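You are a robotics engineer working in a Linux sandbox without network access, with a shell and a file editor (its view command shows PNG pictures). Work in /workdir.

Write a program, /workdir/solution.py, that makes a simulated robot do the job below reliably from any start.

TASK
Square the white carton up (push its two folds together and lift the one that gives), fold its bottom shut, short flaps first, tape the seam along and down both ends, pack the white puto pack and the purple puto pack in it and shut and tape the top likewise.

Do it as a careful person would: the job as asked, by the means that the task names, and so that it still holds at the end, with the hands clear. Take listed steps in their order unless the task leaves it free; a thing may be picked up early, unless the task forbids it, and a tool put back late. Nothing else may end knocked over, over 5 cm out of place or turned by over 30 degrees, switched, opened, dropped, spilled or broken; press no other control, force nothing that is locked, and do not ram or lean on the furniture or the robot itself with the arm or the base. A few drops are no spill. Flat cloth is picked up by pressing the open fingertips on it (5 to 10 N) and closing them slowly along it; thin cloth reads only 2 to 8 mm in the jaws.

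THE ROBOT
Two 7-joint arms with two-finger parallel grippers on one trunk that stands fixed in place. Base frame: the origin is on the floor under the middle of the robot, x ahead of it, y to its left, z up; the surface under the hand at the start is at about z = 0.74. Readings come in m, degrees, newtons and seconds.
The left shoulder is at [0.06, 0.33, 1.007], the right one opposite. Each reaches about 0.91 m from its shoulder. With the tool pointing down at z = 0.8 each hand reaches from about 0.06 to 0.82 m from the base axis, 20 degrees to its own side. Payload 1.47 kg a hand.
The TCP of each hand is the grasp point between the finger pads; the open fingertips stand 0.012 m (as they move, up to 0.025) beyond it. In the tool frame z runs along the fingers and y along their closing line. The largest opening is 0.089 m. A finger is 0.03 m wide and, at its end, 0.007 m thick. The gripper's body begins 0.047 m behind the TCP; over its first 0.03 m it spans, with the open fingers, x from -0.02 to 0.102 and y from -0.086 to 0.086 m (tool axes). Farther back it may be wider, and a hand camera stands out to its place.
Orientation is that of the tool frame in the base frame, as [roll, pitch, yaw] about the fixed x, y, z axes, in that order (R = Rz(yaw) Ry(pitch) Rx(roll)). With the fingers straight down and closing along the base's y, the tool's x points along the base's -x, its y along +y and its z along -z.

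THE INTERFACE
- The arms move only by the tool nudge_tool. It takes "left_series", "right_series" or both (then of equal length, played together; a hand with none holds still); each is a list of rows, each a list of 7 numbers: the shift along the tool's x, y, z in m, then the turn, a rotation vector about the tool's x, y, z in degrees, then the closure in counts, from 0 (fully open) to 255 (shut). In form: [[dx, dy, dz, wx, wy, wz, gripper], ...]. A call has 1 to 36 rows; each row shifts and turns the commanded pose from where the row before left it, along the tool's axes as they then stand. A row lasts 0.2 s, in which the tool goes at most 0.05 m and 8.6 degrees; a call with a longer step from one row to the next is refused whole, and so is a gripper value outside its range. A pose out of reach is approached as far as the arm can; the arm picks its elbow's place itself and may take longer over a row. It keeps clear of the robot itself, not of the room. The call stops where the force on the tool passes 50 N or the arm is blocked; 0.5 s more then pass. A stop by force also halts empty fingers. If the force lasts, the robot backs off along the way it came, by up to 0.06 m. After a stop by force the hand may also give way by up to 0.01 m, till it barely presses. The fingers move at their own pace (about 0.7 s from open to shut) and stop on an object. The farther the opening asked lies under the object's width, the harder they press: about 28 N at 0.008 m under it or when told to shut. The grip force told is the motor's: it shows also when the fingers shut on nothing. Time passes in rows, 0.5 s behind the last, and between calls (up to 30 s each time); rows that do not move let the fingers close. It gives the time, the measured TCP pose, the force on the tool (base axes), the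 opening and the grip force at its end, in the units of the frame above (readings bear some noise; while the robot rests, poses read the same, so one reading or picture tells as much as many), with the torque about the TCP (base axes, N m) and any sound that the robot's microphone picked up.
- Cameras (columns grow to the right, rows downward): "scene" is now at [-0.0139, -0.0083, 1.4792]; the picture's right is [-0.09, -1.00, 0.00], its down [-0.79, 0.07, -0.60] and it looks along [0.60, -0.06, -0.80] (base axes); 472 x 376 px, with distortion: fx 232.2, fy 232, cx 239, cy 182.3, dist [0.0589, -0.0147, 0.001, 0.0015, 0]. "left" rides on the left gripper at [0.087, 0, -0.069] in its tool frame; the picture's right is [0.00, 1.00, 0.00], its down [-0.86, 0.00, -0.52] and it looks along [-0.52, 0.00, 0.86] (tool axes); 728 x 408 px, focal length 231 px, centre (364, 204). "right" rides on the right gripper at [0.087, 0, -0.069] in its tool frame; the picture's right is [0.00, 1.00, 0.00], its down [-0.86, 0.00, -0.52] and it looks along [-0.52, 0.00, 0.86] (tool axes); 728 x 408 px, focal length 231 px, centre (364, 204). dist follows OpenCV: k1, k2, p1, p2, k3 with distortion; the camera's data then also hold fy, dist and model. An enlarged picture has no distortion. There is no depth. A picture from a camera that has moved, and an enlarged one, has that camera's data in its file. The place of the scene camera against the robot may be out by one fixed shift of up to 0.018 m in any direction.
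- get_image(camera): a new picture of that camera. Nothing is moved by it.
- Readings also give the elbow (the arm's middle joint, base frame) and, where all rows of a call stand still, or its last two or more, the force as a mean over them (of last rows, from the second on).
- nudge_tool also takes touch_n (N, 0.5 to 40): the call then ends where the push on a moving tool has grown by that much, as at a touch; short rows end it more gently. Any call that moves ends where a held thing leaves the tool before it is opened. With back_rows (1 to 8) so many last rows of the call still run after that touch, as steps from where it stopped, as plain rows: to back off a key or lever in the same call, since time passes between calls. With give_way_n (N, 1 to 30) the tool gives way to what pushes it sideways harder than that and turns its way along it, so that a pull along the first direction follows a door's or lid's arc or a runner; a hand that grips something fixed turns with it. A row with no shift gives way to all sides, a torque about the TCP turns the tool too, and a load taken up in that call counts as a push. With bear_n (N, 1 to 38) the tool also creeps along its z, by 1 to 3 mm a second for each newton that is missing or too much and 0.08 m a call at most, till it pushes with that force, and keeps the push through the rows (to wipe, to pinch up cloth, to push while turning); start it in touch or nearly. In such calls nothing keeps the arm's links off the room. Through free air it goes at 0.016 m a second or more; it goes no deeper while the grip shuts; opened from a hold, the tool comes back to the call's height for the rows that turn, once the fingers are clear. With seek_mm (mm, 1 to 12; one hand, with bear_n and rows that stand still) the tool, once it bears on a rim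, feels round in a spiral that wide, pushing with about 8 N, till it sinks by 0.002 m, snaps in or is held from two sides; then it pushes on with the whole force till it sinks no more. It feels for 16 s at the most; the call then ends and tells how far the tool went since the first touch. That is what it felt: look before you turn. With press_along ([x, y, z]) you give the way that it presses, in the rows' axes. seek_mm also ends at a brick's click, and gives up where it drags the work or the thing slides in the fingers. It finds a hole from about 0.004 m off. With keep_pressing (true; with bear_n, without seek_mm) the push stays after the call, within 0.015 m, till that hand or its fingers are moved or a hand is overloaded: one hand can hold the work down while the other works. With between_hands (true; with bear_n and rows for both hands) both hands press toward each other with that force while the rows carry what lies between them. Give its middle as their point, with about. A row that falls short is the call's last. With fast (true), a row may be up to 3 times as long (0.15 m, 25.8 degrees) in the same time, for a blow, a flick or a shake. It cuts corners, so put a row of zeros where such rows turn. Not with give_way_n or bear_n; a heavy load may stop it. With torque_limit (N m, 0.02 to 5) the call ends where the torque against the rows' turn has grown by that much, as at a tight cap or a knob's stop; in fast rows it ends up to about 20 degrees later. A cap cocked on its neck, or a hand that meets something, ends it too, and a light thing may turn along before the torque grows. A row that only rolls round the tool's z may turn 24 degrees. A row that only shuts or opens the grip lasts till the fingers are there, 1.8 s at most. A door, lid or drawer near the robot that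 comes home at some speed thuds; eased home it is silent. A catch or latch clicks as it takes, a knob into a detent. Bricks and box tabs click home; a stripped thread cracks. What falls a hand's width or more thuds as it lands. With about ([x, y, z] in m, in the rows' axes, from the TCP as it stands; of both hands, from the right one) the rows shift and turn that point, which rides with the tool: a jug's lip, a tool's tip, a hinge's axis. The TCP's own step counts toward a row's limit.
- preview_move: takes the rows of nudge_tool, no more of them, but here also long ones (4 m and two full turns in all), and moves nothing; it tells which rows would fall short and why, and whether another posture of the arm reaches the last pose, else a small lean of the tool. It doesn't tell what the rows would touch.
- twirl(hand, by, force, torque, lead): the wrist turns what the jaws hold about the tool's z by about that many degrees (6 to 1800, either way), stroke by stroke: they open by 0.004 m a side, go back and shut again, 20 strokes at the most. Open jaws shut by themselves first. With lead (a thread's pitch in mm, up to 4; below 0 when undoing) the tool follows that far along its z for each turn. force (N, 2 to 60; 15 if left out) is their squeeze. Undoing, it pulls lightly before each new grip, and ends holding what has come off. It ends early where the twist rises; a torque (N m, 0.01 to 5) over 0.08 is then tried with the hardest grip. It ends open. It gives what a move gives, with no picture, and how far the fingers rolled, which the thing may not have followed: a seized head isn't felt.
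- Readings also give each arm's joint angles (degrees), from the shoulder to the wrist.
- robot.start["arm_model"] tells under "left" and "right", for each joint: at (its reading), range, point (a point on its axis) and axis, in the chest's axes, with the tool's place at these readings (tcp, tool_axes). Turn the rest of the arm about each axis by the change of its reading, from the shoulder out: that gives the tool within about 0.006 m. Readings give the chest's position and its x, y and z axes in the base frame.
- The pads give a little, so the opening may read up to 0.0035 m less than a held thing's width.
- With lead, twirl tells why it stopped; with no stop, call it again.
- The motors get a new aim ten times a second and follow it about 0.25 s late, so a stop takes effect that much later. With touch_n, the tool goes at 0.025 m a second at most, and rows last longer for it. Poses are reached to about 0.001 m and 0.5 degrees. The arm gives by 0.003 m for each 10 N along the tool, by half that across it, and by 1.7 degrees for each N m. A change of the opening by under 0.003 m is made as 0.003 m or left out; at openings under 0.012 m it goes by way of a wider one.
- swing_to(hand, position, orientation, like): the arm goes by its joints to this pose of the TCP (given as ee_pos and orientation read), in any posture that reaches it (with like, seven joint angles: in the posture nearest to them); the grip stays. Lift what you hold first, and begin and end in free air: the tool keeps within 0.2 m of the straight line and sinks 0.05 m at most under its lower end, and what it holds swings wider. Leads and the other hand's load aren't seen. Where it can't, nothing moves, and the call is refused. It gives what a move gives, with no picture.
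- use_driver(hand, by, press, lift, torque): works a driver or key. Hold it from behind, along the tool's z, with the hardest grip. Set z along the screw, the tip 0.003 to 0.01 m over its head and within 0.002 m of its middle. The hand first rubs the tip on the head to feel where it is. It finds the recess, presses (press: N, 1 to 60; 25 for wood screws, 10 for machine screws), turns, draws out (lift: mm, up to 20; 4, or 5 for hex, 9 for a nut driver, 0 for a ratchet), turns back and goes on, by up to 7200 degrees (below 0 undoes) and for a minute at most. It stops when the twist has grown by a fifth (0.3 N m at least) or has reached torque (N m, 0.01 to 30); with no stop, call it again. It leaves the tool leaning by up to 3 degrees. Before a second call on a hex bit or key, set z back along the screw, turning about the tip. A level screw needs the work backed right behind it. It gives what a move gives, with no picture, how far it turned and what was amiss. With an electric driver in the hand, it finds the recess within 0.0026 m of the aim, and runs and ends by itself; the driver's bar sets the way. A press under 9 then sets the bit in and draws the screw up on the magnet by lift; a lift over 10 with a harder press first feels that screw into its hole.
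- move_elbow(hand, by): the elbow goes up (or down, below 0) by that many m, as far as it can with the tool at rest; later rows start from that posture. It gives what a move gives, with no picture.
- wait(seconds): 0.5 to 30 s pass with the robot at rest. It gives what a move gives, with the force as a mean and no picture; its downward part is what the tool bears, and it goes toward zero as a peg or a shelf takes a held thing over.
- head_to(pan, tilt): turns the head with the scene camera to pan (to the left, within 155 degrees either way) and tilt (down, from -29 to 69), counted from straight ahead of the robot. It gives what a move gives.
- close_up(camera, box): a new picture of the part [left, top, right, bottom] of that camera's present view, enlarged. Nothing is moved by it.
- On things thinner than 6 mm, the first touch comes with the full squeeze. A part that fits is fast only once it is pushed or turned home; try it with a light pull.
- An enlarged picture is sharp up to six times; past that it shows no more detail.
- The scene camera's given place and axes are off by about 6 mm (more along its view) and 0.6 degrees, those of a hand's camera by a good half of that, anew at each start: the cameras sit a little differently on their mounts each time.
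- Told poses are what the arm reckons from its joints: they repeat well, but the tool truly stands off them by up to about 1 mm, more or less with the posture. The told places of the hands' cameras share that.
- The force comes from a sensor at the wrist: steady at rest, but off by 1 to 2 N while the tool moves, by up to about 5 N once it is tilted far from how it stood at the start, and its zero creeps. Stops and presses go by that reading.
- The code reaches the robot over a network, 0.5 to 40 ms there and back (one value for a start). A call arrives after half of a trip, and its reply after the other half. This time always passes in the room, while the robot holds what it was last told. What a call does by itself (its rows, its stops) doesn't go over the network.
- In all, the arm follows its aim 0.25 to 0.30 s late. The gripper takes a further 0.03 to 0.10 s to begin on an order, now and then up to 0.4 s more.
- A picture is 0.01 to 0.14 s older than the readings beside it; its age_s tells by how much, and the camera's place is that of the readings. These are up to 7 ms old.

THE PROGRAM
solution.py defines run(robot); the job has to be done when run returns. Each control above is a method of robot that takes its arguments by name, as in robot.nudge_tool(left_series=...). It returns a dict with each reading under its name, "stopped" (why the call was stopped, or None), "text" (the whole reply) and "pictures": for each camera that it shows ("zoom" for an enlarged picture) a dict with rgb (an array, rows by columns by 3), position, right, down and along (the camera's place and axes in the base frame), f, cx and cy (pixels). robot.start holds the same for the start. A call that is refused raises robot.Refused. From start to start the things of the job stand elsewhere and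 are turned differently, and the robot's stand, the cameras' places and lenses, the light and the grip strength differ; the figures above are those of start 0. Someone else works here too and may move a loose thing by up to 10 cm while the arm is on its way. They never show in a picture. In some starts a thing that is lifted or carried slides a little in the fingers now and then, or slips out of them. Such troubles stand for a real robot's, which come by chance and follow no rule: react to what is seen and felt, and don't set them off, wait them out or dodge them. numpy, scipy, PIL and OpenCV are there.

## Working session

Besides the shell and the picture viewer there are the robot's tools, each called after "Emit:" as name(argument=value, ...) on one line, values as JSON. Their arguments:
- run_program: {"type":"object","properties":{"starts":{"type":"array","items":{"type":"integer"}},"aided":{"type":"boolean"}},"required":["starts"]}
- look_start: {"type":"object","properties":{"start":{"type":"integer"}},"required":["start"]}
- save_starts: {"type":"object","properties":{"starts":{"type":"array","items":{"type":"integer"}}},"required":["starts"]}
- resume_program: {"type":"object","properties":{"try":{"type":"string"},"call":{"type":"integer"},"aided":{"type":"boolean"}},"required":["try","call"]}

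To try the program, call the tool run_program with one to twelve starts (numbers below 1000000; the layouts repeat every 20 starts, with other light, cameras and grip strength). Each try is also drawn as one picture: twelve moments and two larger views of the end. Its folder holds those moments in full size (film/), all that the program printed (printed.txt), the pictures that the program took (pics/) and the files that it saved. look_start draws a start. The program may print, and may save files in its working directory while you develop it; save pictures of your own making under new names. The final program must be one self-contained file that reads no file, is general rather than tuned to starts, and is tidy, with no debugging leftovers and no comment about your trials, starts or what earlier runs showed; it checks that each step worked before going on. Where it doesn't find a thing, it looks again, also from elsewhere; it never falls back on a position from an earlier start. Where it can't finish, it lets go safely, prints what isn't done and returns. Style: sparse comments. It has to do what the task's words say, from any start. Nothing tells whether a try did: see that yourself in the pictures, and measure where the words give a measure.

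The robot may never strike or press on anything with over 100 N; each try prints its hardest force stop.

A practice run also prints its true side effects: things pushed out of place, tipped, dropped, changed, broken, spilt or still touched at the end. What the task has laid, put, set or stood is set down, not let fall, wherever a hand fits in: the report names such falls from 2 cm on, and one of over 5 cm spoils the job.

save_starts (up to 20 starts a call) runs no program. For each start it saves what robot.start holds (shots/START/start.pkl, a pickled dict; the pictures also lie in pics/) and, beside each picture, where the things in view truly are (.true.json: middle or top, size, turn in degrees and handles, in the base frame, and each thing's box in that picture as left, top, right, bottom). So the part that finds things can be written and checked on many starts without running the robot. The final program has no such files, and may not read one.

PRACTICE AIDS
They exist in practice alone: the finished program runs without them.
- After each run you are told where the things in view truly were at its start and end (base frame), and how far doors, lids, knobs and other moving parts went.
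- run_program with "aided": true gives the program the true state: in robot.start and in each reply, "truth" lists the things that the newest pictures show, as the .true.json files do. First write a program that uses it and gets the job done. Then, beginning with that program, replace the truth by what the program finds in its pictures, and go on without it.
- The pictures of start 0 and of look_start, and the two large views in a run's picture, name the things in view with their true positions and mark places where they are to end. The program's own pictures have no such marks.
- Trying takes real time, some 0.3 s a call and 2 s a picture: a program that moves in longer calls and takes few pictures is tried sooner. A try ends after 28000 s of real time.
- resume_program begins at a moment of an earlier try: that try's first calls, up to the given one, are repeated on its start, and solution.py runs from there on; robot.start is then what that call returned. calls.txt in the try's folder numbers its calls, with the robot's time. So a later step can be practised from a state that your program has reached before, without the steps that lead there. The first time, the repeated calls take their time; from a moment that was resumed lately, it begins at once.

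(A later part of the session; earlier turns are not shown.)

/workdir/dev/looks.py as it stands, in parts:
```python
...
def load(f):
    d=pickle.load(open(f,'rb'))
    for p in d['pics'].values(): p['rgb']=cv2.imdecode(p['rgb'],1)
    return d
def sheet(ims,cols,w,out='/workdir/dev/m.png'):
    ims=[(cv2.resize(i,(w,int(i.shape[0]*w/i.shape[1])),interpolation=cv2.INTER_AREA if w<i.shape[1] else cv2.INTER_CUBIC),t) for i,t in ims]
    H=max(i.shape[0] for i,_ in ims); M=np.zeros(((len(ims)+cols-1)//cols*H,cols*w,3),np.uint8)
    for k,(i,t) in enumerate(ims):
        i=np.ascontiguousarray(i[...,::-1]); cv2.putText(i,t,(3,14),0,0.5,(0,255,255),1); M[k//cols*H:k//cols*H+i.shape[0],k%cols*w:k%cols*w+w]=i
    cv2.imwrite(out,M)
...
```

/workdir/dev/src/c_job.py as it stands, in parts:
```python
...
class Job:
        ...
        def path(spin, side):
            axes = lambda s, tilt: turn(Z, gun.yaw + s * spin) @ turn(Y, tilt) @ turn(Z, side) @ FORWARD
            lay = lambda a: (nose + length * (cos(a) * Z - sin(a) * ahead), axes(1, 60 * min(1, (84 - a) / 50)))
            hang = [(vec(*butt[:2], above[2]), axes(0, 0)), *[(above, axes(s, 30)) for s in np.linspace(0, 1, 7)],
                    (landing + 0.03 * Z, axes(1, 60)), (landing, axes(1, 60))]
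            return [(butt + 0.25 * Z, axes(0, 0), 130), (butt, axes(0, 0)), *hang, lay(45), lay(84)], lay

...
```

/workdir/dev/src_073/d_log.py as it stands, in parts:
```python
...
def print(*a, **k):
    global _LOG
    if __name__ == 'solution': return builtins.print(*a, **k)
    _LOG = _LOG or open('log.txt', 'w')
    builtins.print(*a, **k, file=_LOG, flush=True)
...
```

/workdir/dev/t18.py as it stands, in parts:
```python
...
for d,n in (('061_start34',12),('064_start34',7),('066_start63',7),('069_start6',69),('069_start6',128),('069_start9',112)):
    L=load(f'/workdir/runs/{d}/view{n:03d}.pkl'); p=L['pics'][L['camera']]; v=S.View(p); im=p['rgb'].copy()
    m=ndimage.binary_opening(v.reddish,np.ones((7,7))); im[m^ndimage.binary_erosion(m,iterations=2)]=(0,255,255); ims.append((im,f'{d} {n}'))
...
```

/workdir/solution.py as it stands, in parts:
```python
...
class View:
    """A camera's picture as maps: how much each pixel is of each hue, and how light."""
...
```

```bash
cd /workdir && grep -n "fold_near\|fold the near" runs/073_start64/log.txt | head -3; awk '/fold_short/{c++} c>=1' runs/073_start64/log.txt | cut -c1-200 | head -60
```

```text
93:221 fold_near:1052 l[0.48 -0.071 0.978] F[0.2 0.1 0.1] r[0.358 -0.075 1.024] F[0.5 -0.6 0.4]  
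94:223 fold_near:1053 l[0.48 -0.07 0.916] F[0.5 0.4 2.2]  
95:225 fold_near:1054 r[0.365 -0.074 1.014] F[-0.1 -1.6 5.2] e[0 -0 3]  
191 fold_short:1031 l[0.448 0.07 0.984] F[-0.1 0.2 -0.1] r[0.449 -0.25 0.985] F[0.1 0.3 0.1]  
196 fold_short:1032 l[0.448 -0.021 0.925] F[0.4 0.1 3.9] r[0.449 -0.158 0.926] F[0.6 0.4 3.3] e[0 2 2]  
206 fold_short:1034 l[0.448 -0.01 0.965] F[0.1 0.1 -0.2] r[0.448 -0.169 0.966] F[-0.1 0.4 -0.4]  
208 fold_short:1035 l[0.448 0.02 1.064] F[0.4 0 -0.6] r[0.448 -0.199 1.066] F[0.1 0 -0.4]  
209 look:752 l[0.448 0.171 1.082] F[0 0.3 -0.4] q[-16 -17 26 115 23 79 95] r[0.448 -0.35 1.081] F[0.1 0.2 -0.1] q[-11 -16 -0 115 15 84 76]  
   V39 carton inverted [ 0.45  -0.072] 1.3
   V39 flap 65
   V39 flap 70
216 approach:764 SW r[0.342 -0.075 1.059] F[0.3 0.2 0 ] q[ 51 -33 1 138 -22 60 -121]  
219 approach:764 l[0.476 0.127 1.047] F[-0.4 -0.3 0.2] q[-6 5 31 97 2 88 26] r[0.342 -0.075 1.059] F[-0.7 0.3 -0.4] q[ 51 -33 1 138 -22 60 -121]  
221 fold_near:1052 l[0.48 -0.071 0.978] F[0.2 0.1 0.1] r[0.358 -0.075 1.024] F[0.5 -0.6 0.4]  
223 fold_near:1053 l[0.48 -0.07 0.916] F[0.5 0.4 2.2]  
225 fold_near:1054 r[0.365 -0.074 1.014] F[-0.1 -1.6 5.2] e[0 -0 3]  
228 fold_near:1055 r[0.402 -0.072 1.01 ] F[-2.9 -3.8 14.9] e[-0 1 10]  
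231 fold_near:1056 l[0.475 0.168 1.047] F[0.1 0.1 0 ]  
233 fold_near:1057 r[0.43 -0.064 1.007] F[-1.5 1.2 10.5] !! stops so far: 1, the hardest at 58 N row 10 (right hand): the force on the tool passed its limit at 58 N (the readings are from 
fold the near bottom flap: stopped in row 10 (right hand): the force on the tool passed its limit at 58 N (the readings are from after the stop); the commanded pose is now the measured one
234 free_hand:1355 l[0.48 0.168 1.075] F[0.1 0.1 0 ] !! stops so far: 1, the hardest at 58 N  
235 free_hand:1356 l[0.48 0.168 1.075] F[0.2 0.1 -0.2] !! stops so far: 1, the hardest at 58 N  
236 free_hand:1355 r[0.416 -0.066 1.034] F[0.7 -0.3 0.5] !! stops so far: 1, the hardest at 58 N  
237 free_hand:1356 r[0.415 -0.066 1.07 ] F[0.6 0 0.3] !! stops so far: 1, the hardest at 58 N  
239 free_hand:1358 r[0.416 -0.25 1.07 ] F[0.3 0.5 0.2] !! stops so far: 1, the hardest at 58 N  
244 look:752 SW r[0.451 -0.332 1.079] F[0.4 0.1 0.6] q[-7 -16 -2 116 14 83 79] !! stops so far: 1, the hardest at 58 N  
247 look:752 l[0.45 0.188 1.079] F[0.4 0.1 0 ] q[-15 -17 22 116 22 79 93] r[0.45 -0.332 1.08 ] F[0.5 -0.1 0 ] q[-7 -16 -2 116 14 83 79] !! stops so far: 1, the hardest at 58 N  
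   V45 carton inverted [ 0.506 -0.081] 0.3
251 look:752 l[0.506 0.179 1.079] F[0 -0.1 -0.1] q[-15 -5 25 105 17 77 96] r[0.506 -0.341 1.08 ] F[0.1 -0.2 0.3] q[-7 -5 -2 105 15 83 79] !! stops so far: 1, the hardest at 58 N  
   V48 carton inverted [ 0.502 -0.081] 0.5
257 approach:764 SW r[0.394 -0.082 1.058] F[-0.1 0.2 -0.1] q[ 43 -26 2 134 -20 56 -127] !! stops so far: 1, the hardest at 58 N  
260 approach:764 l[0.531 0.119 1.048] F[0 0.4 0.4] q[-4 18 33 82 -5 91 28] r[0.394 -0.082 1.058] F[0.2 0.1 -0.1] q[ 43 -27 2 134 -20 56 -127] !! stops so far: 1, the hardest at 58 N  
263 fold_near:1052 l[0.531 -0.081 0.977] F[-0.3 -0.1 -0.2] r[0.411 -0.082 1.024] F[-0.2 -0.1 0 ] !! stops so far: 1, the hardest at 58 N  
265 fold_near:1053 l[0.533 -0.082 0.918] F[-0.6 -0.5 2.4] !! stops so far: 1, the hardest at 58 N  
266 fold_near:1054 r[0.416 -0.082 1.011] F[-0.1 0.1 -0.2] !! stops so far: 1, the hardest at 58 N  
269 fold_near:1055 r[0.454 -0.081 1.005] F[-1.8 0 6 ] e[-0 1 5] !! stops so far: 1, the hardest at 58 N  
273 fold_near:1056 l[0.531 0.159 1.046] F[-0.2 -0.5 -0.5] !! stops so far: 1, the hardest at 58 N  
276 fold_near:1057 r[0.492 -0.081 0.952] F[0.2 0 5.5] e[1 -0 4] !! stops so far: 1, the hardest at 58 N  
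282 let_rise:1073 r[0.463 -0.082 0.997] F[0 0 -0.1] !! stops so far: 1, the hardest at 58 N  
284 let_rise:1074 r[0.463 -0.082 1.088] F[0 -0.1 -0.1] !! stops so far: 1, the hardest at 58 N  
289 look:752 SW r[0.502 -0.341 1.08 ] F[0 -0.3 0.1] q[ 1 -6 -10 106 14 83 79] !! stops so far: 1, the hardest at 58 N  
292 look:752 l[0.502 0.178 1.079] F[0.2 -0.4 -0.3] q[-14 -6 24 106 18 77 97] r[0.502 -0.341 1.079] F[-0.1 0 0 ] q[ 1 -6 -10 106 14 83 79] !! stops so far: 1, the hardest at 58 N  
   V54 carton inverted [ 0.515 -0.079] 1.6
   V54 flap 45
299 approach:764 SW r[0.6 -0.076 1.065] F[0.5 0.3 -0.2] q[ 23 30 3 60 -1 93 -156] !! stops so far: 1, the hardest at 58 N  
300 approach:764 r[0.599 -0.077 1.066] F[0 -0.3 0.2] q[ 23 30 3 60 -1 93 -156] !! stops so far: 1, the hardest at 58 N  
302 fold_far:1065 r[0.597 -0.077 1.027] F[0 0.1 0.1] !! stops so far: 1, the hardest at 58 N  
303 fold_far:1066 r[0.597 -0.077 1.015] F[-0.3 0.3 3 ] e[0 0 3] !! stops so far: 1, the hardest at 58 N  
308 fold_far:1067 r[0.522 -0.079 0.946] F[-1 0 3] e[0 0 3] !! stops so far: 1, the hardest at 58 N  
314 let_rise:1073 r[0.548 -0.079 0.999] F[-0.3 0.4 -0.4] !! stops so far: 1, the hardest at 58 N  
316 let_rise:1074 r[0.548 -0.079 1.089] F[0.1 0.4 -0.7] !! stops so far: 1, the hardest at 58 N  
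321 look:752 SW r[0.515 -0.339 1.08 ] F[0.4 0.4 0.3] q[ 7 -4 -15 103 14 83 80] !! stops so far: 1, the hardest at 58 N  
322 look:752 l[0.516 0.18 1.08 ] F[-0.2 0 -0.1] q[-14 -3 24 104 16 77 97] r[0.515 -0.339 1.08 ] F[-0.1 0.7 -0.1] q[ 7 -4 -15 103 14 83 80] !! stops so far: 1, the hardest at 58 N  
   V60 carton inverted [ 0.517 -0.082] 1.7
   V60 flap 45
   V60 taped False
327 find:734 r[0.49 -0.464 1.06 ] F[0.1 -0.3 0 ] q[12 -30 -29 138 -9 39 -12] !! stops so far: 1, the hardest at 58 N  
   V61 thing tape gun right [ 0.53  -0.465] 6 s=0.57
335 approach:764 l[0.511 0.124 1.042] F[0.2 -0.6 -0.2] q[-13 -4 21 118 47 67 79] r[0.523 -0.289 1.042] F[-0.6 -0.4 0.2] q[10 2 -25 109 41 85 64] !! stops so far: 1, the hardest at 58 N  
338 carry:991 l[0.512 0.079 0.88 ] F[0.1 0.3 -0.1] r[0.521 -0.243 0.881] F[0.2 -0.3 -0.2] !! stops so far: 1, the hardest at 58 N  
340 carry:993 l[0.513 0.058 0.882] F[-0.4 1.6 -0.3] r[0.52 -0.221 0.881] F[0.6 -0.9 0 ] !! stops so far: 1, the hardest at 58 N row 10 (left hand): touch 
341 carry:995 l[0.513 0.058 0.882] F[-0.6 5.8 0 ] e[-0 3 0] r[0.521 -0.221 0.881] F[1.2 -5.4 -0.8] e[1 -3 0] !! stops so far: 1, the hardest at 58 N  
345 carry:998 l[0.45 -0.021 0.883] F[-0.1 6.8 -0.8] e[1 3 -1] r[0.449 -0.298 0.883] F[0.7 -6.2 -0.4] e[1 -3 -0] !! stops so far: 1, the hardest at 58 N  
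```

```bash
cd /workdir && cat dev/vw.py; python3 dev/vw.py 073_start70 3 600 4 5 16 17 19 20
```

```text
import sys,glob; sys.path.insert(0,'/workdir/dev')
from looks import load,sheet
# vw.py RUN_startN cols width n n n ...: the program's views as a sheet in dev/m.png
d=sorted(glob.glob(f'/workdir/runs/*{sys.argv[1]}'))[-1]; ims=[]
for a in sys.argv[4:]:
    L=load(f'{d}/view{int(a):03d}.pkl'); ims.append((L['pics'][L['camera']]['rgb'],f"{a} {L['by']} {L['camera']}"))
sheet(ims,int(sys.argv[2]),int(sys.argv[3]))
```

View /workdir/dev/m.png

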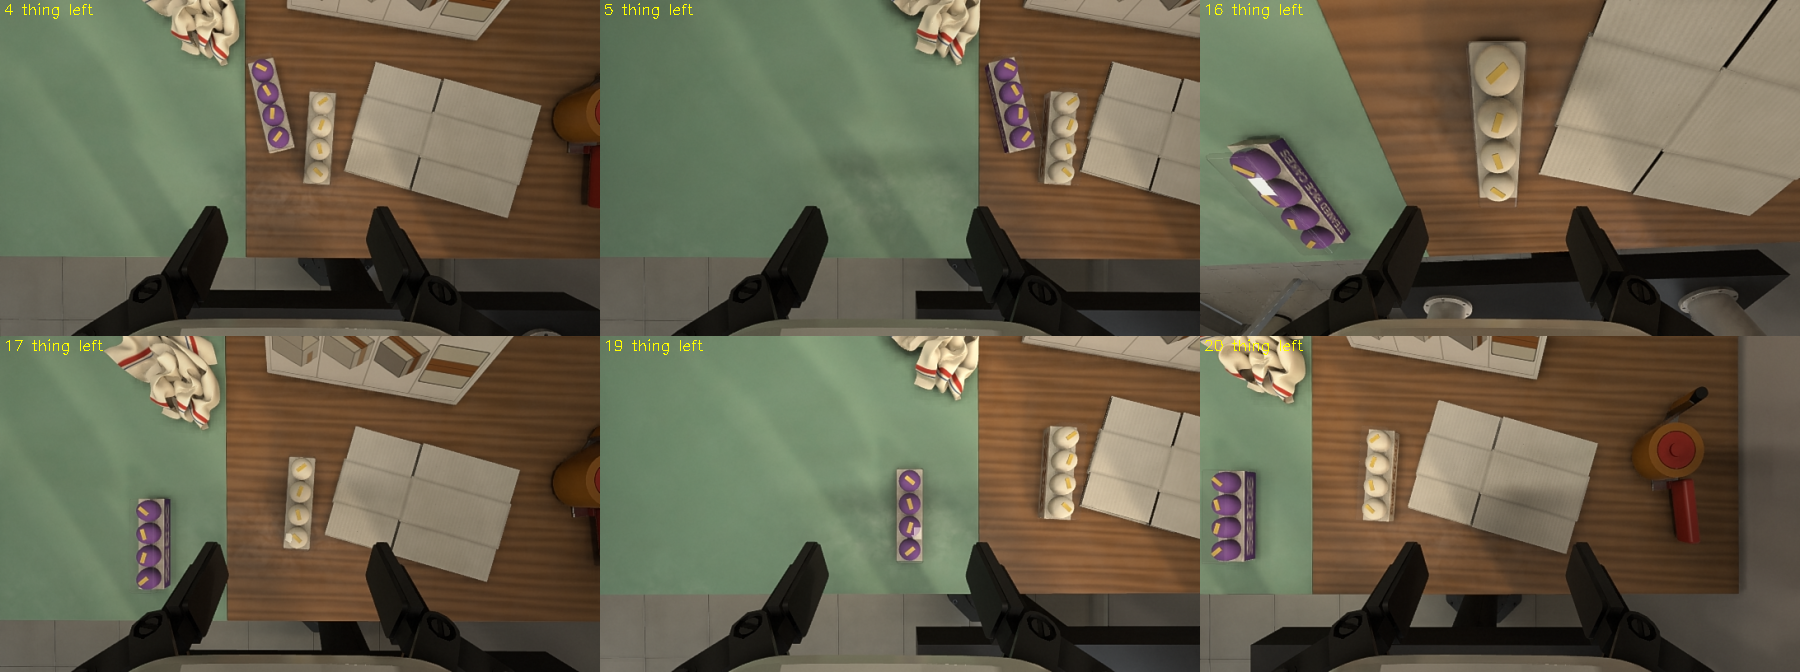

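```bash
cd /workdir && ls shots | wc -l; ls shots | tr '\n' ' '; ls runs | tr '\n' ' ' | tail -c 1500; cat dev/looks.py | head -40; ls dev
```

```text
20
0 1 10 11 12 13 14 15 16 17 18 19 2 3 4 5 6 7 8 9  015_start6 016_start6 017_start6 018_start6 019_start6 020_start6 021_start6 022_start6 023_start6 024_start6 025_start6 026_start6 027_start6 028_start6 029_start6 030_start6 031_start6 032_start6 033_start6 034_start6 035_start6 036_start6 037_start13 037_start6 038_start14 038_start6 039_start14 040_start14 041_start14 041_start6 042_start6 043_start6 044_start6 045_start6 046_start6 047_start6 048_start6 049_start14 049_start3 049_start6 050_start6 051_start6 052_start6 053_start6 054_start6 055_start6 056_start6 057_start20 057_start23 057_start26 057_start34 058_start22 058_start26 058_start29 058_start31 058_start32 058_start34 059_start21 059_start24 059_start25 059_start27 059_start28 059_start30 059_start33 059_start35 059_start36 059_start37 059_start38 059_start39 060_start27 060_start30 060_start35 060_start39 060_start41 061_start20 061_start25 061_start27 061_start34 062_start20 063_start20 064_start20 064_start25 064_start27 064_start34 065_start42 065_start43 065_start44 065_start46 065_start48 065_start50 066_start45 066_start47 066_start49 066_start51 066_start52 066_start53 066_start54 066_start55 066_start56 066_start57 066_start58 066_start63 067_start63 068_start63 069_start11 069_start3 069_start6 069_start9 070_start1 070_start3 070_start6 070_start9 071_start23 071_start26 071_start29 072_start11 072_start3 073_start64 073_start65 073_start66 073_start67 073_start68 073_start69 073_start70 073_start71 073_start72 073_start73 073_start74 073_start75 import sys,pickle,glob,cv2,numpy as np
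def load(f):
    d=pickle.load(open(f,'rb'))
    for p in d['pics'].values(): p['rgb']=cv2.imdecode(p['rgb'],1)
    return d
def sheet(ims,cols,w,out='/workdir/dev/m.png'):
    ims=[(cv2.resize(i,(w,int(i.shape[0]*w/i.shape[1])),interpolation=cv2.INTER_AREA if w<i.shape[1] else cv2.INTER_CUBIC),t) for i,t in ims]
    H=max(i.shape[0] for i,_ in ims); M=np.zeros(((len(ims)+cols-1)//cols*H,cols*w,3),np.uint8)
    for k,(i,t) in enumerate(ims):
        i=np.ascontiguousarray(i[...,::-1]); cv2.putText(i,t,(3,14),0,0.5,(0,255,255),1); M[k//cols*H:k//cols*H+i.shape[0],k%cols*w:k%cols*w+w]=i
    cv2.imwrite(out,M)
if __name__=='__main__':
    d=sorted(glob.glob(f'/workdir/runs/*{sys.argv[1]}'))[-1]
    if len(sys.argv)==2:
        for f in sorted(glob.glob(d+'/look*.pkl')):
            L=pickle.load(open(f,'rb')); print(f[-7:-4],L['label'],round(L['now']['time']),end='; ')
    else:
        ims=[]
        for a in sys.argv[4:]:
            n,c=a.rstrip('lrs'),a.lstrip('0123456789') or 'lrs'; L=load(f'{d}/look{int(n):03d}.pkl')
            ims+=[(p['rgb'],f"{n} {L['label']} {k}") for k,p in L['pics'].items() if k[0] in c]
        sheet(ims,int(sys.argv[2]),int(sys.argv[3]))
br.py
build.sh
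cam.py
crop.py
data.py
dr.sh
ev.sh
exp.py
exp_drill.py
exp_drop.py
exp_whole.py
fake.py
g.py
g2.py
gunview.py
idx.pkl
ik.py
ik10.py
ik11.py
ik12.py
ik13.py
ik2.py
ik3.py
ik4.py
ik5.py
ik6.py
ik7.py
ik8.py
ik9.py
kin.py
l2.sh
l3.sh
last.sh
lay.py
lg.py
lib0.py
lib1.py
log.sh
looks.py
m.png
m1.png
mont.py
o0.742.png
o0.785.png
ov.py
pg.py
pg2.py
pg3.py
src
src_049
src_059
src_065
src_066
src_073
stats.py
sub.py
sw.py
sw2.py
sw3.py
t1.py
t10.pkl
t10.py
t10b.py
t11.pkl
t11.py
t12.py
t13.py
t14.py
t15.py
t16.pkl
t16.py
t17.pkl
t17.py
t18.py
t19.py
t2.pkl
t2.py
t3.py
t4.py
t5.py
t6.py
t7.py
t8.py
t9.pkl
t9.py
tab.py
tail.py
tape.py
tc.py
top.py
tt.py
vt.py
vw.py
```

Emit:
save_starts(starts=[1000,1001,1002,1003,1004,1005,1006,1007,1008,1009,1010,1011,1012,1013,1014,1015,1016,1017,1018,1019])

```text
shots/1000: start.pkl, pics/000_scene.true.json, pics/000_right.true.json, pics/000_left.true.json
shots/1001: start.pkl, pics/000_scene.true.json, pics/000_right.true.json, pics/000_left.true.json
shots/1002: start.pkl, pics/000_scene.true.json, pics/000_right.true.json, pics/000_left.true.json
shots/1003: start.pkl, pics/000_scene.true.json, pics/000_right.true.json, pics/000_left.true.json
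shots/1004: start.pkl, pics/000_scene.true.json, pics/000_right.true.json, pics/000_left.true.json
shots/1005: start.pkl, pics/000_scene.true.json, pics/000_right.true.json, pics/000_left.true.json
shots/1006: start.pkl, pics/000_scene.true.json, pics/000_right.true.json, pics/000_left.true.json
shots/1007: start.pkl, pics/000_scene.true.json, pics/000_right.true.json, pics/000_left.true.json
shots/1008: start.pkl, pics/000_scene.true.json, pics/000_right.true.json, pics/000_left.true.json
shots/1009: start.pkl, pics/000_scene.true.json, pics/000_right.true.json, pics/000_left.true.json
shots/1010: start.pkl, pics/000_scene.true.json, pics/000_right.true.json, pics/000_left.true.json
shots/1011: start.pkl, pics/000_scene.true.json, pics/000_right.true.json, pics/000_left.true.json
shots/1012: start.pkl, pics/000_scene.true.json, pics/000_right.true.json, pics/000_left.true.json
shots/1013: start.pkl, pics/000_scene.true.json, pics/000_right.true.json, pics/000_left.true.json
shots/1014: start.pkl, pics/000_scene.true.json, pics/000_right.true.json, pics/000_left.true.json
shots/1015: start.pkl, pics/000_scene.true.json, pics/000_right.true.json, pics/000_left.true.json
shots/1016: start.pkl, pics/000_scene.true.json, pics/000_right.true.json, pics/000_left.true.json
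shots/1017: start.pkl, pics/000_scene.true.json, pics/000_right.true.json, pics/000_left.true.json
shots/1018: start.pkl, pics/000_scene.true.json, pics/000_right.true.json, pics/000_left.true.json
shots/1019: start.pkl, pics/000_scene.true.json, pics/000_right.true.json, pics/000_left.true.json
```

Emit:
save_starts(starts=[1020,1021,1022,1023,1024,1025,1026,1027,1028,1029,1030,1031,1032,1033,1034,1035,1036,1037,1038,1039])

```text
shots/1020: start.pkl, pics/000_scene.true.json, pics/000_right.true.json, pics/000_left.true.json
shots/1021: start.pkl, pics/000_scene.true.json, pics/000_right.true.json, pics/000_left.true.json
shots/1022: start.pkl, pics/000_scene.true.json, pics/000_right.true.json, pics/000_left.true.json
shots/1023: start.pkl, pics/000_scene.true.json, pics/000_right.true.json, pics/000_left.true.json
shots/1024: start.pkl, pics/000_scene.true.json, pics/000_right.true.json, pics/000_left.true.json
shots/1025: start.pkl, pics/000_scene.true.json, pics/000_right.true.json, pics/000_left.true.json
shots/1026: start.pkl, pics/000_scene.true.json, pics/000_right.true.json, pics/000_left.true.json
shots/1027: start.pkl, pics/000_scene.true.json, pics/000_right.true.json, pics/000_left.true.json
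shots/1028: start.pkl, pics/000_scene.true.json, pics/000_right.true.json, pics/000_left.true.json
shots/1029: start.pkl, pics/000_scene.true.json, pics/000_right.true.json, pics/000_left.true.json
shots/1030: start.pkl, pics/000_scene.true.json, pics/000_right.true.json, pics/000_left.true.json
shots/1031: start.pkl, pics/000_scene.true.json, pics/000_right.true.json, pics/000_left.true.json
shots/1032: start.pkl, pics/000_scene.true.json, pics/000_right.true.json, pics/000_left.true.json
shots/1033: start.pkl, pics/000_scene.true.json, pics/000_right.true.json, pics/000_left.true.json
shots/1034: start.pkl, pics/000_scene.true.json, pics/000_right.true.json, pics/000_left.true.json
shots/1035: start.pkl, pics/000_scene.true.json, pics/000_right.true.json, pics/000_left.true.json
shots/1036: start.pkl, pics/000_scene.true.json, pics/000_right.true.json, pics/000_left.true.json
shots/1037: start.pkl, pics/000_scene.true.json, pics/000_right.true.json, pics/000_left.true.json
shots/1038: start.pkl, pics/000_scene.true.json, pics/000_right.true.json, pics/000_left.true.json
shots/1039: start.pkl, pics/000_scene.true.json, pics/000_right.true.json, pics/000_left.true.json
```

Emit:
save_starts(starts=[1040,1041,1042,1043,1044,1045,1046,1047,1048,1049,1050,1051,1052,1053,1054,1055,1056,1057,1058,1059])

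```text
shots/1040: start.pkl, pics/000_scene.true.json, pics/000_right.true.json, pics/000_left.true.json
shots/1041: start.pkl, pics/000_scene.true.json, pics/000_right.true.json, pics/000_left.true.json
shots/1042: start.pkl, pics/000_scene.true.json, pics/000_right.true.json, pics/000_left.true.json
shots/1043: start.pkl, pics/000_scene.true.json, pics/000_right.true.json, pics/000_left.true.json
shots/1044: start.pkl, pics/000_scene.true.json, pics/000_right.true.json, pics/000_left.true.json
shots/1045: start.pkl, pics/000_scene.true.json, pics/000_right.true.json, pics/000_left.true.json
shots/1046: start.pkl, pics/000_scene.true.json, pics/000_right.true.json, pics/000_left.true.json
shots/1047: start.pkl, pics/000_scene.true.json, pics/000_right.true.json, pics/000_left.true.json
shots/1048: start.pkl, pics/000_scene.true.json, pics/000_right.true.json, pics/000_left.true.json
shots/1049: start.pkl, pics/000_scene.true.json, pics/000_right.true.json, pics/000_left.true.json
shots/1050: start.pkl, pics/000_scene.true.json, pics/000_right.true.json, pics/000_left.true.json
shots/1051: start.pkl, pics/000_scene.true.json, pics/000_right.true.json, pics/000_left.true.json
shots/1052: start.pkl, pics/000_scene.true.json, pics/000_right.true.json, pics/000_left.true.json
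shots/1053: start.pkl, pics/000_scene.true.json, pics/000_right.true.json, pics/000_left.true.json
shots/1054: start.pkl, pics/000_scene.true.json, pics/000_right.true.json, pics/000_left.true.json
shots/1055: start.pkl, pics/000_scene.true.json, pics/000_right.true.json, pics/000_left.true.json
shots/1056: start.pkl, pics/000_scene.true.json, pics/000_right.true.json, pics/000_left.true.json
shots/1057: start.pkl, pics/000_scene.true.json, pics/000_right.true.json, pics/000_left.true.json
shots/1058: start.pkl, pics/000_scene.true.json, pics/000_right.true.json, pics/000_left.true.json
shots/1059: start.pkl, pics/000_scene.true.json, pics/000_right.true.json, pics/000_left.true.json
```

```bash
cd /workdir && cat > dev/hue.py <<'E'
import sys,glob,pickle,json,cv2,numpy as np
sys.path.insert(0,'/workdir/dev')
from looks import load
def hues(rgb):
    l=np.log(cv2.GaussianBlur(np.float32(rgb),(0,0),1.5)+6); return l[...,0]-l[...,1], l[...,1]-l[...,2], l[...,1]
def modes(rgb):
    a,b,l=hues(rgb); ok=(l>3.6)&(np.asarray(rgb).max(2)<250)
    out=[]
    for c in ((.25,.24),(.03,.06),(-.25,.15)):
        c=np.array(c)
        for r in (.14,.1,.07,.05,.05):
            m=ok&(np.hypot(a-c[0],b-c[1])<r)
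            if m.sum()<50: c=c*np.nan; break
            c=np.array([np.median(a[m]),np.median(b[m])])
        out.append(c)
    h,w=a.shape; s=np.s_[h-8:h-2,w//2-60:w//2+60]
    return out+[np.array([np.median(a[s]),np.median(b[s]),np.exp(np.median(l[s]))])]
if __name__=='__main__':
    np.set_printoptions(precision=2,suppress=True,linewidth=200)
    for d in sorted(glob.glob('/workdir/runs/07[3]*'))+sorted(glob.glob('/workdir/runs/066*')):
        o=d[-11:]
        for n in (1,2,3):
            L=load(f'{d}/view{n:03d}.pkl'); m=modes(L['pics'][L['camera']]['rgb']); o+=f" |{L['camera'][0]} W{m[0]} C{m[1]}"+(f" G{m[3]}" if n<3 else '')
        print(o.replace(' 0.',' .').replace('[0.','[.'))
E
python3 dev/hue.py
```

```text
073_start64 |l W[.25 .28] C[.05 .1 ] G[  .04   .08 184.9 ] |r W[.33 .41] C[.09 .1 ] G[  .06   .09 132.36] |s W[.29 .4 ] C[-0.01  .05]
073_start65 |l W[.28 .31] C[.01 .01] G[ -0.02  -0.02 154.38] |r W[.23 .26] C[ .   -0.01] G[  .05   .05 115.48] |s W[.3  .35] C[.02 .02]
073_start66 |l W[.26 .25] C[.07 .08] G[  .04   .08 137.23] |r W[.28 .34] C[.03 .04] G[ .09  .1  83.61] |s W[.32 .38] C[.04 .06]
073_start67 |l W[.33 .31] C[.07 .01] G[  .04  -0.01 193.82] |r W[.27 .28] C[ .03 -0.01] G[  .09   .05 132.41] |s W[.32 .3 ] C[ .03 -0.01]
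073_start68 |l W[.28 .28] C[.08 .11] G[ .03 -0.02 57.87] |r W[.32 .4 ] C[.07 .08] G[  .06   .09 132.41] |s W[.32 .38] C[.03 .05]
073_start69 |l W[.27 .35] C[.04 .06] G[ -0.01   .02 221.07] |r W[.31 .37] C[.08 .07] G[  .11   .13 115.7 ] |s W[.3  .36] C[.03 .04]
073_start70 |l W[.31 .36] C[.07 .15] G[  .06   .15 120.45] |r W[.3  .39] C[.05 .08] G[ .02  .07 33.12] |s W[.32 .4 ] C[.05 .07]
073_start71 |l W[.3  .34] C[.04 .05] G[ .04  .1  93.74] |r W[.24 .28] C[.   .02] G[ -0.01   .01 119.06] |s W[.27 .33] C[-0.01 -0.01]
073_start72 |l W[.3  .36] C[.03 .07] G[  .01   .05 171.4 ] |r W[.31 .35] C[.07 .08] G[  .05   .07 122.46] |s W[.32 .38] C[.05 .06]
073_start73 |l W[.28 .28] C[.08 .1 ] G[ .08  .08 80.  ] |r W[.29 .35] C[.05 .07] G[ .12  .13 88.7 ] |s W[.27 .28] C[.08 .06]
073_start74 |l W[.32 .35] C[.05 .06] G[  .03   .04 144.45] |r W[.3  .32] C[.07 .03] G[  .05   .03 116.74] |s W[.3  .33] C[.02 .  ]
073_start75 |l W[.29 .35] C[.03 .05] G[ -0.01   .02 156.79] |r W[.3  .35] C[.06 .06] G[ .04  .03 33.76] |s W[.29 .33] C[.03 .06]
066_start45 |l W[.27 .28] C[ .01 -0.01] G[ -0.02  -0.03 153.49] |r W[.28 .26] C[ .04 -0.01] G[  .02  -0.03 118.15] |s W[.27 .26] C[-0.01 -0.05]
066_start47 |l W[.26 .33] C[-0.    .04] G[ -0.04   .01 154.11] |r W[.26 .34] C[.03 .05] G[ -0.     .04 115.89] |s W[.3  .36] C[.05 .07]
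066_start49 |l W[.3  .36] C[.04 .07] G[ .01 -0.01 55.24] |r W[.27 .34] C[.02 .04] G[  .     .04 143.53] |s W[.32 .39] C[.05 .07]
066_start51 |l W[.28 .37] C[.02 .07] G[-0.01  .   50.59] |r W[.24 .32] C[.   .05] G[ -0.01   .04 110.96] |s W[.32 .41] C[.03 .05]
066_start52 |l W[.29 .3 ] C[.06 .09] G[ .04  .04 58.75] |r W[.3  .32] C[.08 .07] G[  .06   .07 107.75] |s W[.32 .38] C[.03 .03]
066_start53 |l W[.31 .37] C[.04 .08] G[  .02   .08 154.76] |r W[.27 .34] C[.03 .05] G[ .09  .1  94.  ] |s W[.29 .37] C[.   .03]
066_start54 |l W[.31 .38] C[.04 .09] G[ -0.03   .15 109.84] |r W[.32 .39] C[.08 .1 ] G[  .07   .1  115.66] |s W[.3 .4] C[.02 .06]
066_start55 |l W[.28 .37] C[.02 .07] G[ -0.01   .12 109.17] |r W[.27 .35] C[.03 .05] G[  .01   .05 127.87] |s W[.31 .37] C[.03 .05]
066_start56 |l W[.33 .33] C[.05 .02] G[ .03  .03 78.01] |r W[.3  .31] C[.06 .01] G[ .11  .06 93.06] |s W[.31 .34] C[.04 .04]
066_start57 |l W[.32 .33] C[.05 .04] G[  .02   .02 143.49] |r W[.31 .36] C[.07 .07] G[  .05   .07 144.31] |s W[.3  .32] C[.03 .02]
066_start58 |l W[.3  .33] C[.04 .04] G[ .04 -0.02 52.11] |r W[.25 .29] C[.02 .01] G[ -0.01   .   133.05] |s W[.26 .31] C[.01 .01]
066_start63 |l W[.32 .35] C[.05 .05] G[  .04   .04 109.72] |r W[.28 .31] C[.05 .04] G[  .04   .03 113.63] |s W[.26 .32] C[.01 .02]
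```

```bash
cd /workdir && for d in runs/073_* runs/066_* runs/065_*; do echo -n "${d##*/} W:"; grep "thing white pack" $d/log.txt | head -8 | sed 's/.*s=0//' | cut -c1-3 | tr '\n' ' '; echo -n " P:"; grep "thing purple pack" $d/log.txt | head -8 | sed 's/.*s=0//' | cut -c1-3| tr '\n' ' '; echo -n " G:"; grep "thing tape gun" $d/log.txt | head -3 | sed 's/.*s=0//' | cut -c1-3| tr '\n' ' '; echo; done; cat dev/data.py | head -40
```

```text
073_start64 W:.43 .28 .25 .28 .25 .23 .21 .23  P:.44 .54 .43 .51 .42 .51 .42  G:.59 .52 .61 
073_start65 W:.50 .44 .39 .41 .35  P:.68 .59 .46 .57 .43  G:.52 .52 .42 
073_start66 W:.50 .35 .31 .36 .30  P:.64 .51 .40 .53 .40  G:.59 .53 .57 
073_start67 W:.32 .34 .29 .35 .27  P:.58 .49 .49 .55 .39 .48 .58 .47  G:.62 .44 .46 
073_start68 W:.33 .21 .16 .25 .18  P:.35 .31 .22 .26 .22  G:.60 .56 .55 
073_start69 W:.46 .40 .38 .39 .32  P:.62 .61 .53 .61 .51  G:.55 .58 .58 
073_start70 W:.19 .18 .15 .17 .19 .19 .14 .20  P:.56 .31 .31  G:.53 .53 .55 
073_start71 W:.50 .41 .36 .41 .34  P:.57 .53 .37 .54 .37  G:.57 .61 .54 
073_start72 W:.47 .39 .32 .37 .32  P:.68 .56 .45 .57 .43  G:.50 .51 .51 
073_start73 W:.37 .30 .26 .29 .26  P:.61 .52 .38 .48 .39  G:.50 .54 .57 
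073_start74 W:.47 .38 .34 .37 .32  P:.49 .55 .46 .55 .46  G:.25 .43 .58 
073_start75 W:.60 .43 .36 .41 .33  P:.73 .60 .50 .59 .44  G:.58 .53 .48 
066_start45 W:.52 .44 .39 .43 .37  P:.66 .59 .50 .61 .49  G:.56 .53 .48 
066_start47 W:.57 .46 .39 .45 .36  P:.64 .59 .51 .56 .49  G:.53 .47 .47 
066_start49 W:.49 .35 .30 .36 .27  P:.69 .51 .39 .49 .34  G:.56 .58 .56 
066_start51 W:.45 .28 .21 .28 .21 .30 .22  P:.59 .41 .25 .39 .18 .38 .39 .24  G:.52 .56 .51 
066_start52 W:.42 .35 .28 .34 .26  P:.49 .50 .38 .51 .35  G:.51 .51 .52 
066_start53 W:.52 .36 .30 .38 .31  P:.50 .60 .46 .56 .42  G:.54 .55 .60 
066_start54 W:.38 .31 .25 .31 .25  P:.50 .52 .40 .51 .37  G:.23 .41 .53 
066_start55 W:.55 .38 .32 .38 .31  P:.66 .59 .42 .55 .38  G:.56 .52 .48 
066_start56 W:.52 .39 .32 .36 .29  P:.15 .42 .55 .40 .54 .37  G:.62 .52 .54 
066_start57 W:.48 .39 .33 .36 .31  P:.55 .53 .44 .53 .36  G:.55 .60 .53 
066_start58 W:.51 .37 .29 .29 .20  P:.61 .44 .22 .46 .43 .22 .40 .45  G:.60 .50 .51 
066_start63 W:.50 .38 .33 .39 .32  P:.36 .57 .45 .54 .39  G:.17 .18 .58 
065_start42 W:.47 .39 .35 .37 .32  P:.64 .57 .51 .57 .50  G:.55 .58 .53 
065_start43 W:.34 .25 .21 .26 .20  P:.37 .43 .34 .39 .27  G:.14 .52 .55 
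065_start44 W:.54 .44 .38 .42 .36  P:.60 .58 .48 .57 .47  G:.62 .46 .56 
065_start46 W:.49 .33 .28 .34 .27 .34 .27  P:.64 .53 .46 .57 .44  G:.57 .54 .56 
065_start48 W:.50 .39 .34 .38 .33  P:.63 .61 .50 .59 .49  G:.62 .56 .57 
065_start50 W:.57 .39 .29 .40 .30  P:.71 .47 .33 .44 .28  G:.53 .50 .51 
import sys,pickle,glob,cv2,numpy as np,re
sys.path.insert(0,'/workdir/dev')
from looks import load,sheet
def files(pat='*'):
    return sorted(f for p in pat.split(',') for f in glob.glob(f'/workdir/runs/{p}*/look*.pkl'))
_IDX='/workdir/dev/idx.pkl'
def index(pat='*'):
    try: I=pickle.load(open(_IDX,'rb'))
    except Exception: I={}
    n=len(I)
    for f in files(pat):
        if f not in I:
            d=pickle.load(open(f,'rb')); I[f]=dict(label=d['label'],where=d['where'].split(':')[0],stance=d['prior'][2] if d['prior'] and len(d['prior'])==3 else None)
    if len(I)>n: pickle.dump(I,open(_IDX,'wb'))
    return {f:I[f] for f in files(pat)}
def pick(label,pat='*',**k):
    return [f for f,i in index(pat).items() if re.match(label,i['label']) and all(i[a]==b for a,b in k.items())]
def name(f): return f.split('/')[-2].replace('_start','.')+'#'+f[-7:-4].lstrip('0')
def byname(n):
    a,b=n.split('#'); return f"/workdir/runs/{a.replace('.','_start')}/look{int(b):03d}.pkl"
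def C(L,n): return np.array(L['truth'][n]['centre'])
def flat(L):
    a,b=C(L,'white carton left wall'),C(L,'white carton back wall'); u=(b-a)*[1,1,0]; u/=np.linalg.norm(u); c=a+.111*u; c[2]=.74
    return c,np.degrees(np.arctan2(u[1],u[0]))
def box(L):
    a,b=C(L,'white carton left wall'),C(L,'white carton right wall'); d=a-b
    if d[1]<0: d=-d
    return (a+b)/2,np.degrees(np.arctan2(d[1],d[0]))-90
```

```bash
cd /workdir && cat > dev/maps.py <<'E'
import sys,glob,cv2,numpy as np
sys.path.insert(0,'/workdir/dev'); sys.path.insert(0,'/workdir')
from looks import load,sheet
import solution as S
ims=[]
for a in sys.argv[2:]:
    r,n=a.split('#'); L=load(f'/workdir/runs/{r.replace(".","_start")}/view{int(n):03d}.pkl'); p=L['pics'][L['camera']]; v=S.View(p)
    ims.append((p['rgb'],a))
    for k in sys.argv[1].split(','): ims.append((np.uint8(255*np.dstack([v.maps[getattr(S,k)]]*3)),k))
sheet(ims,1+len(sys.argv[1].split(',')),480)
E
grep -n "thing white" runs/073_start68/log.txt runs/073_start75/log.txt runs/066_start51/log.txt | cut -c1-120; python3 dev/maps.py CARD,YELLOW 073.70#16 073.70#17 073.68#19 073.75#15
```

```text
runs/073_start68/log.txt:5:   V4 thing white pack right [0.541 0.048] -7 s=0.33
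runs/073_start68/log.txt:36:   V14 thing white pack right [0.539 0.054] -7 s=0.21
runs/073_start68/log.txt:38:   V15 thing white pack right [0.528 0.058] -6 s=0.16
runs/073_start68/log.txt:310:   V101 thing white pack right [0.453 0.335] 1 s=0.25
runs/073_start68/log.txt:312:   V102 thing white pack right [0.447 0.333] 1 s=0.18
runs/073_start75/log.txt:5:   V4 thing white pack right [0.567 0.093] 3 s=0.60
runs/073_start75/log.txt:38:   V15 thing white pack right [0.566 0.095] 2 s=0.43
runs/073_start75/log.txt:40:   V16 thing white pack right [0.565 0.095] 2 s=0.36
runs/073_start75/log.txt:229:   V82 thing white pack right [0.45  0.334] 0 s=0.41
runs/073_start75/log.txt:231:   V83 thing white pack right [0.45  0.334] 1 s=0.33
runs/066_start51/log.txt:5:   V4 thing white pack right [0.429 0.067] -22 s=0.45
runs/066_start51/log.txt:38:   V15 thing white pack right [0.433 0.072] -23 s=0.28
runs/066_start51/log.txt:40:   V16 thing white pack right [0.417 0.075] -22 s=0.21
runs/066_start51/log.txt:42:   V17 thing white pack right [0.43  0.073] -22 s=0.28
runs/066_start51/log.txt:44:   V18 thing white pack right [0.429 0.075] -22 s=0.21
runs/066_start51/log.txt:234:   V84 thing white pack right [0.38  0.336] -0 s=0.30
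runs/066_start51/log.txt:236:   V85 thing white pack right [0.378 0.338] 0 s=0.22
```

View /workdir/dev/m.png

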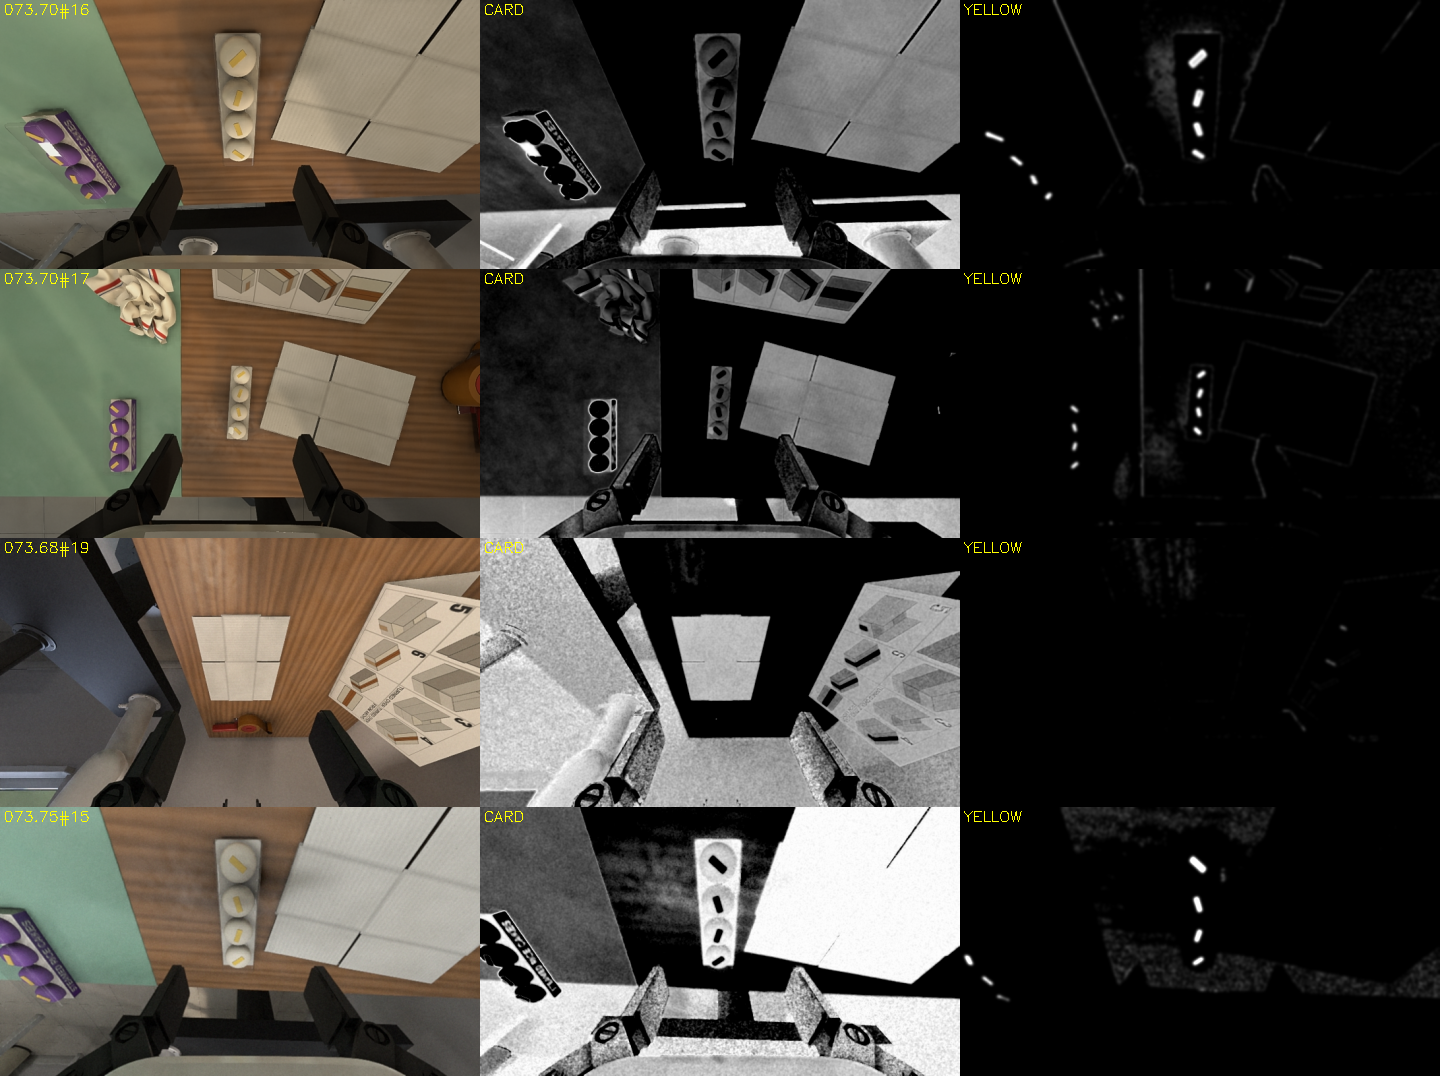

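```bash
cd /workdir && sed 's/!! stops so far.*N//; s/ q\[[^]]*\]//g; s/\b0\./\./g' runs/073_start64/log.txt > /tmp/l64.txt; awk '/pack:8/{c++} c>=1' /tmp/l64.txt | cut -c1-170 | grep -v "look:\|free_hand" | head -75
```

```text
52 take_pack:801 l[.473 .317 .91 ] F[.2 .2 .3]  
   V12 thing purple pack right [.472 .315] 10 s=.54
54 take_pack:801 l[.472 .315 .84 ] F[-.1 -.2 .1]  
   V13 thing purple pack right [.473 .314] 10 s=.43
56 take_pack:812 l[.472 .315 .815] F[-.1 -.1 -.1]  
59 take_pack:813 l[.472 .314 .77 ] F[.2 -.1 -.1]  
60 take_pack:815 l[.473 .314 .77 ] F[-.7 -.7 2.2]  
63 set_pack:826 l[.419 .48 .831] F[-.2 -.1 -1.6]  
66 set_pack:827 l[.419 .48 .771] F[.2 -.2 -.8] row 13 (left hand): touch 
67 set_pack:831 l[.419 .48 .771] F[0 -.1 0 ]  
69 set_pack:832 l[.418 .48 .911] F[-.1 -.2 -.2]  
71 take_pack:801 l[.546 .199 .911] F[-.1 -.1 .2]  
   V14 thing white pack right [.545 .199] 14 s=.28
73 take_pack:801 l[.545 .198 .841] F[.2 -.1 -.2]  
   V15 thing white pack right [.543 .198] 14 s=.25
74 take_pack:812 l[.545 .198 .816] F[-.1 .1 .2]  
77 take_pack:813 l[.545 .198 .771] F[-.1 .1 0 ]  
78 take_pack:815 l[.545 .198 .771] F[.7 0 .2]  
82 set_pack:826 l[.418 .34 .831] F[-.2 0 -1.4]  
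85 set_pack:827 l[.418 .339 .772] F[-.2 .2 -.8] row 13 (left hand): touch 
86 set_pack:831 l[.418 .339 .771] F[0 .1 .1]  
88 set_pack:832 l[.418 .34 .911] F[-.2 .1 -.1]  
91 approach:764 l[.492 -.021 .913] F[-.2 .2 -.4] r[.444 -.243 .915] F[.4 -.3 .3]  
94 slide_flat:892 l[.491 -.02 .781] F[0 -.1 .3] r[.445 -.243 .782] F[-.7 .3 .1]  
96 slide_flat:895 l[.491 -.022 .773] F[.4 -.3 1.1] row 6 (left hand): touch 
97 slide_flat:895 r[.445 -.243 .776] F[-.6 -.3 1.1] row 5 (right hand): touch 
98 slide_flat:898 l[.491 -.022 .773] F[-1.6 .6 4 ] r[.445 -.243 .776] F[-1.6 1 4.1]  
101 slide_flat:899 l[.424 -.009 .773] F[-.1 -.3 3.6] e[-1 -0 2] r[.471 -.231 .776] F[-3.2 -.3 6.8]  
103 slide_flat:900 l[.425 -.009 .885] F[.2 -.4 .3] r[.472 -.231 .885] F[-.2 0 -.2]  
   V21 carton flat [ .451 -.119] -.9
111 approach:764 l[.454 .09 .885] F[.1 -.1 .5] r[.447 -.329 .884] F[-.3 .4 .4]  
113 square:919 l[.454 .091 .776] F[-.4 0 0 ] r[.447 -.329 .775] F[.6 -.2 .3]  
115 square:921 l[.454 .091 .764] F[-.1 .4 .1] row 8 (left hand): touch 
117 square:921 r[.448 -.329 .765] F[.4 -.8 .5] row 8 (right hand): touch 
118 square:922 l[.453 .079 .765] F[-.1 .3 0 ] r[.447 -.329 .77 ] F[.3 -.3 .2]  
121 square:923 r[.448 -.308 .771] F[.3 -1 .2] row 13 (right hand): touch 
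124 square:932 r[.448 -.3 .786] F[ .4 -11 .5] e[0 -5 1]  
130 square:934 r[.451 -.153 .916] F[-.6 -2.1 6.1] e[1 0 3] l[.454 .094 .763] F[-.2 3.4 -2.1]  
131 square:937 r[.451 -.152 .915] F[-1.9 -1.4 10.4] e[1 1 7]  
133 square:942 l[.454 .134 .783] F[0 .2 -.7]  
135 square:943 l[.456 .274 .944] F[0 .1 -.9]  
138 square:944 r[.451 -.087 .89 ] F[-.6 -.5 1.8]  
144 square:945 r[.453 -.052 .863] F[-.1 -.6 .4] row 27 (right hand): touch 
158 square:947 r[.449 -.185 .915] F[.3 -.2 0 ]  
159 square:948 r[.448 -.216 .995] F[0 -.8 -.5]  
   V27 carton lying [ .454 -.024] -.7
167 approach:764 l[.452 .183 .992] F[.4 -.5 -.3] r[.447 -.23 .993] F[0 -.4 -.4]  
170 carry:991 l[.451 .138 .832] F[.1 .4 .1] r[.447 -.185 .832] F[.1 -.3 0 ]  
172 carry:993 l[.451 .115 .833] F[-.1 1.1 .1] r[.448 -.163 .833] F[.3 -.7 .3] row 10 (left hand): touch 
173 carry:995 l[.451 .115 .833] F[.4 5.6 .5] e[0 3 0] r[.448 -.163 .833] F[.5 -4.9 1 ] e[0 -3 0]  
178 carry:998 l[.465 .049 .882] F[-.7 7.1 -1.8] e[1 4 -0] r[.464 -.229 .881] F[.7 -6.2 -.6] e[0 -3 -1]  
180 carry:1000 l[.465 .049 .874] F[-1.1 1.9 -1.2] r[.464 -.23 .873] F[.7 -.9 .5] row 6 (left hand): touch 
181 carry:1001 l[.466 .061 .875] F[-1.1 .8 -1.7] r[.464 -.241 .874] F[.4 .2 .2]  
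183 carry:1002 l[.465 .101 1.015] F[-1 .8 -1.6] r[.463 -.282 1.013] F[.1 .3 .1]  
   V33 carton inverted [ .45  -.091] .0
189 approach:764 l[.449 .074 1.046] F[0 -.1 .3] r[.449 -.254 1.046] F[.2 -.3 .5]  
191 fold_short:1031 l[.448 .07 .984] F[-.1 .2 -.1] r[.449 -.25 .985] F[.1 .3 .1]  
196 fold_short:1032 l[.448 -.021 .925] F[.4 .1 3.9] r[.449 -.158 .926] F[.6 .4 3.3] e[0 2 2]  
206 fold_short:1034 l[.448 -.01 .965] F[.1 .1 -.2] r[.448 -.169 .966] F[-.1 .4 -.4]  
208 fold_short:1035 l[.448 .02 1.064] F[.4 0 -.6] r[.448 -.199 1.066] F[.1 0 -.4]  
   V39 carton inverted [ .45  -.072] 1.3
   V39 flap 65
   V39 flap 70
216 approach:764 SW r[.342 -.075 1.059] F[.3 .2 0 ]  
219 approach:764 l[.476 .127 1.047] F[-.4 -.3 .2] r[.342 -.075 1.059] F[-.7 .3 -.4]  
221 fold_near:1052 l[.48 -.071 .978] F[.2 .1 .1] r[.358 -.075 1.024] F[.5 -.6 .4]  
223 fold_near:1053 l[.48 -.07 .916] F[.5 .4 2.2]  
225 fold_near:1054 r[.365 -.074 1.014] F[-.1 -1.6 5.2] e[0 -0 3]  
228 fold_near:1055 r[.402 -.072 1.01 ] F[-2.9 -3.8 14.9] e[-0 1 10]  
231 fold_near:1056 l[.475 .168 1.047] F[.1 .1 0 ]  
233 fold_near:1057 r[.43 -.064 1.007] F[-1.5 1.2 10.5]  (the readings are from 
fold the near bottom flap: stopped in row 10 (right hand): the force on the tool passed its limit at 58 N (the readings are from after the stop); the commanded pose is no
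   V45 carton inverted [ .506 -.081] .3
   V48 carton inverted [ .502 -.081] .5
257 approach:764 SW r[.394 -.082 1.058] F[-.1 .2 -.1]   
```

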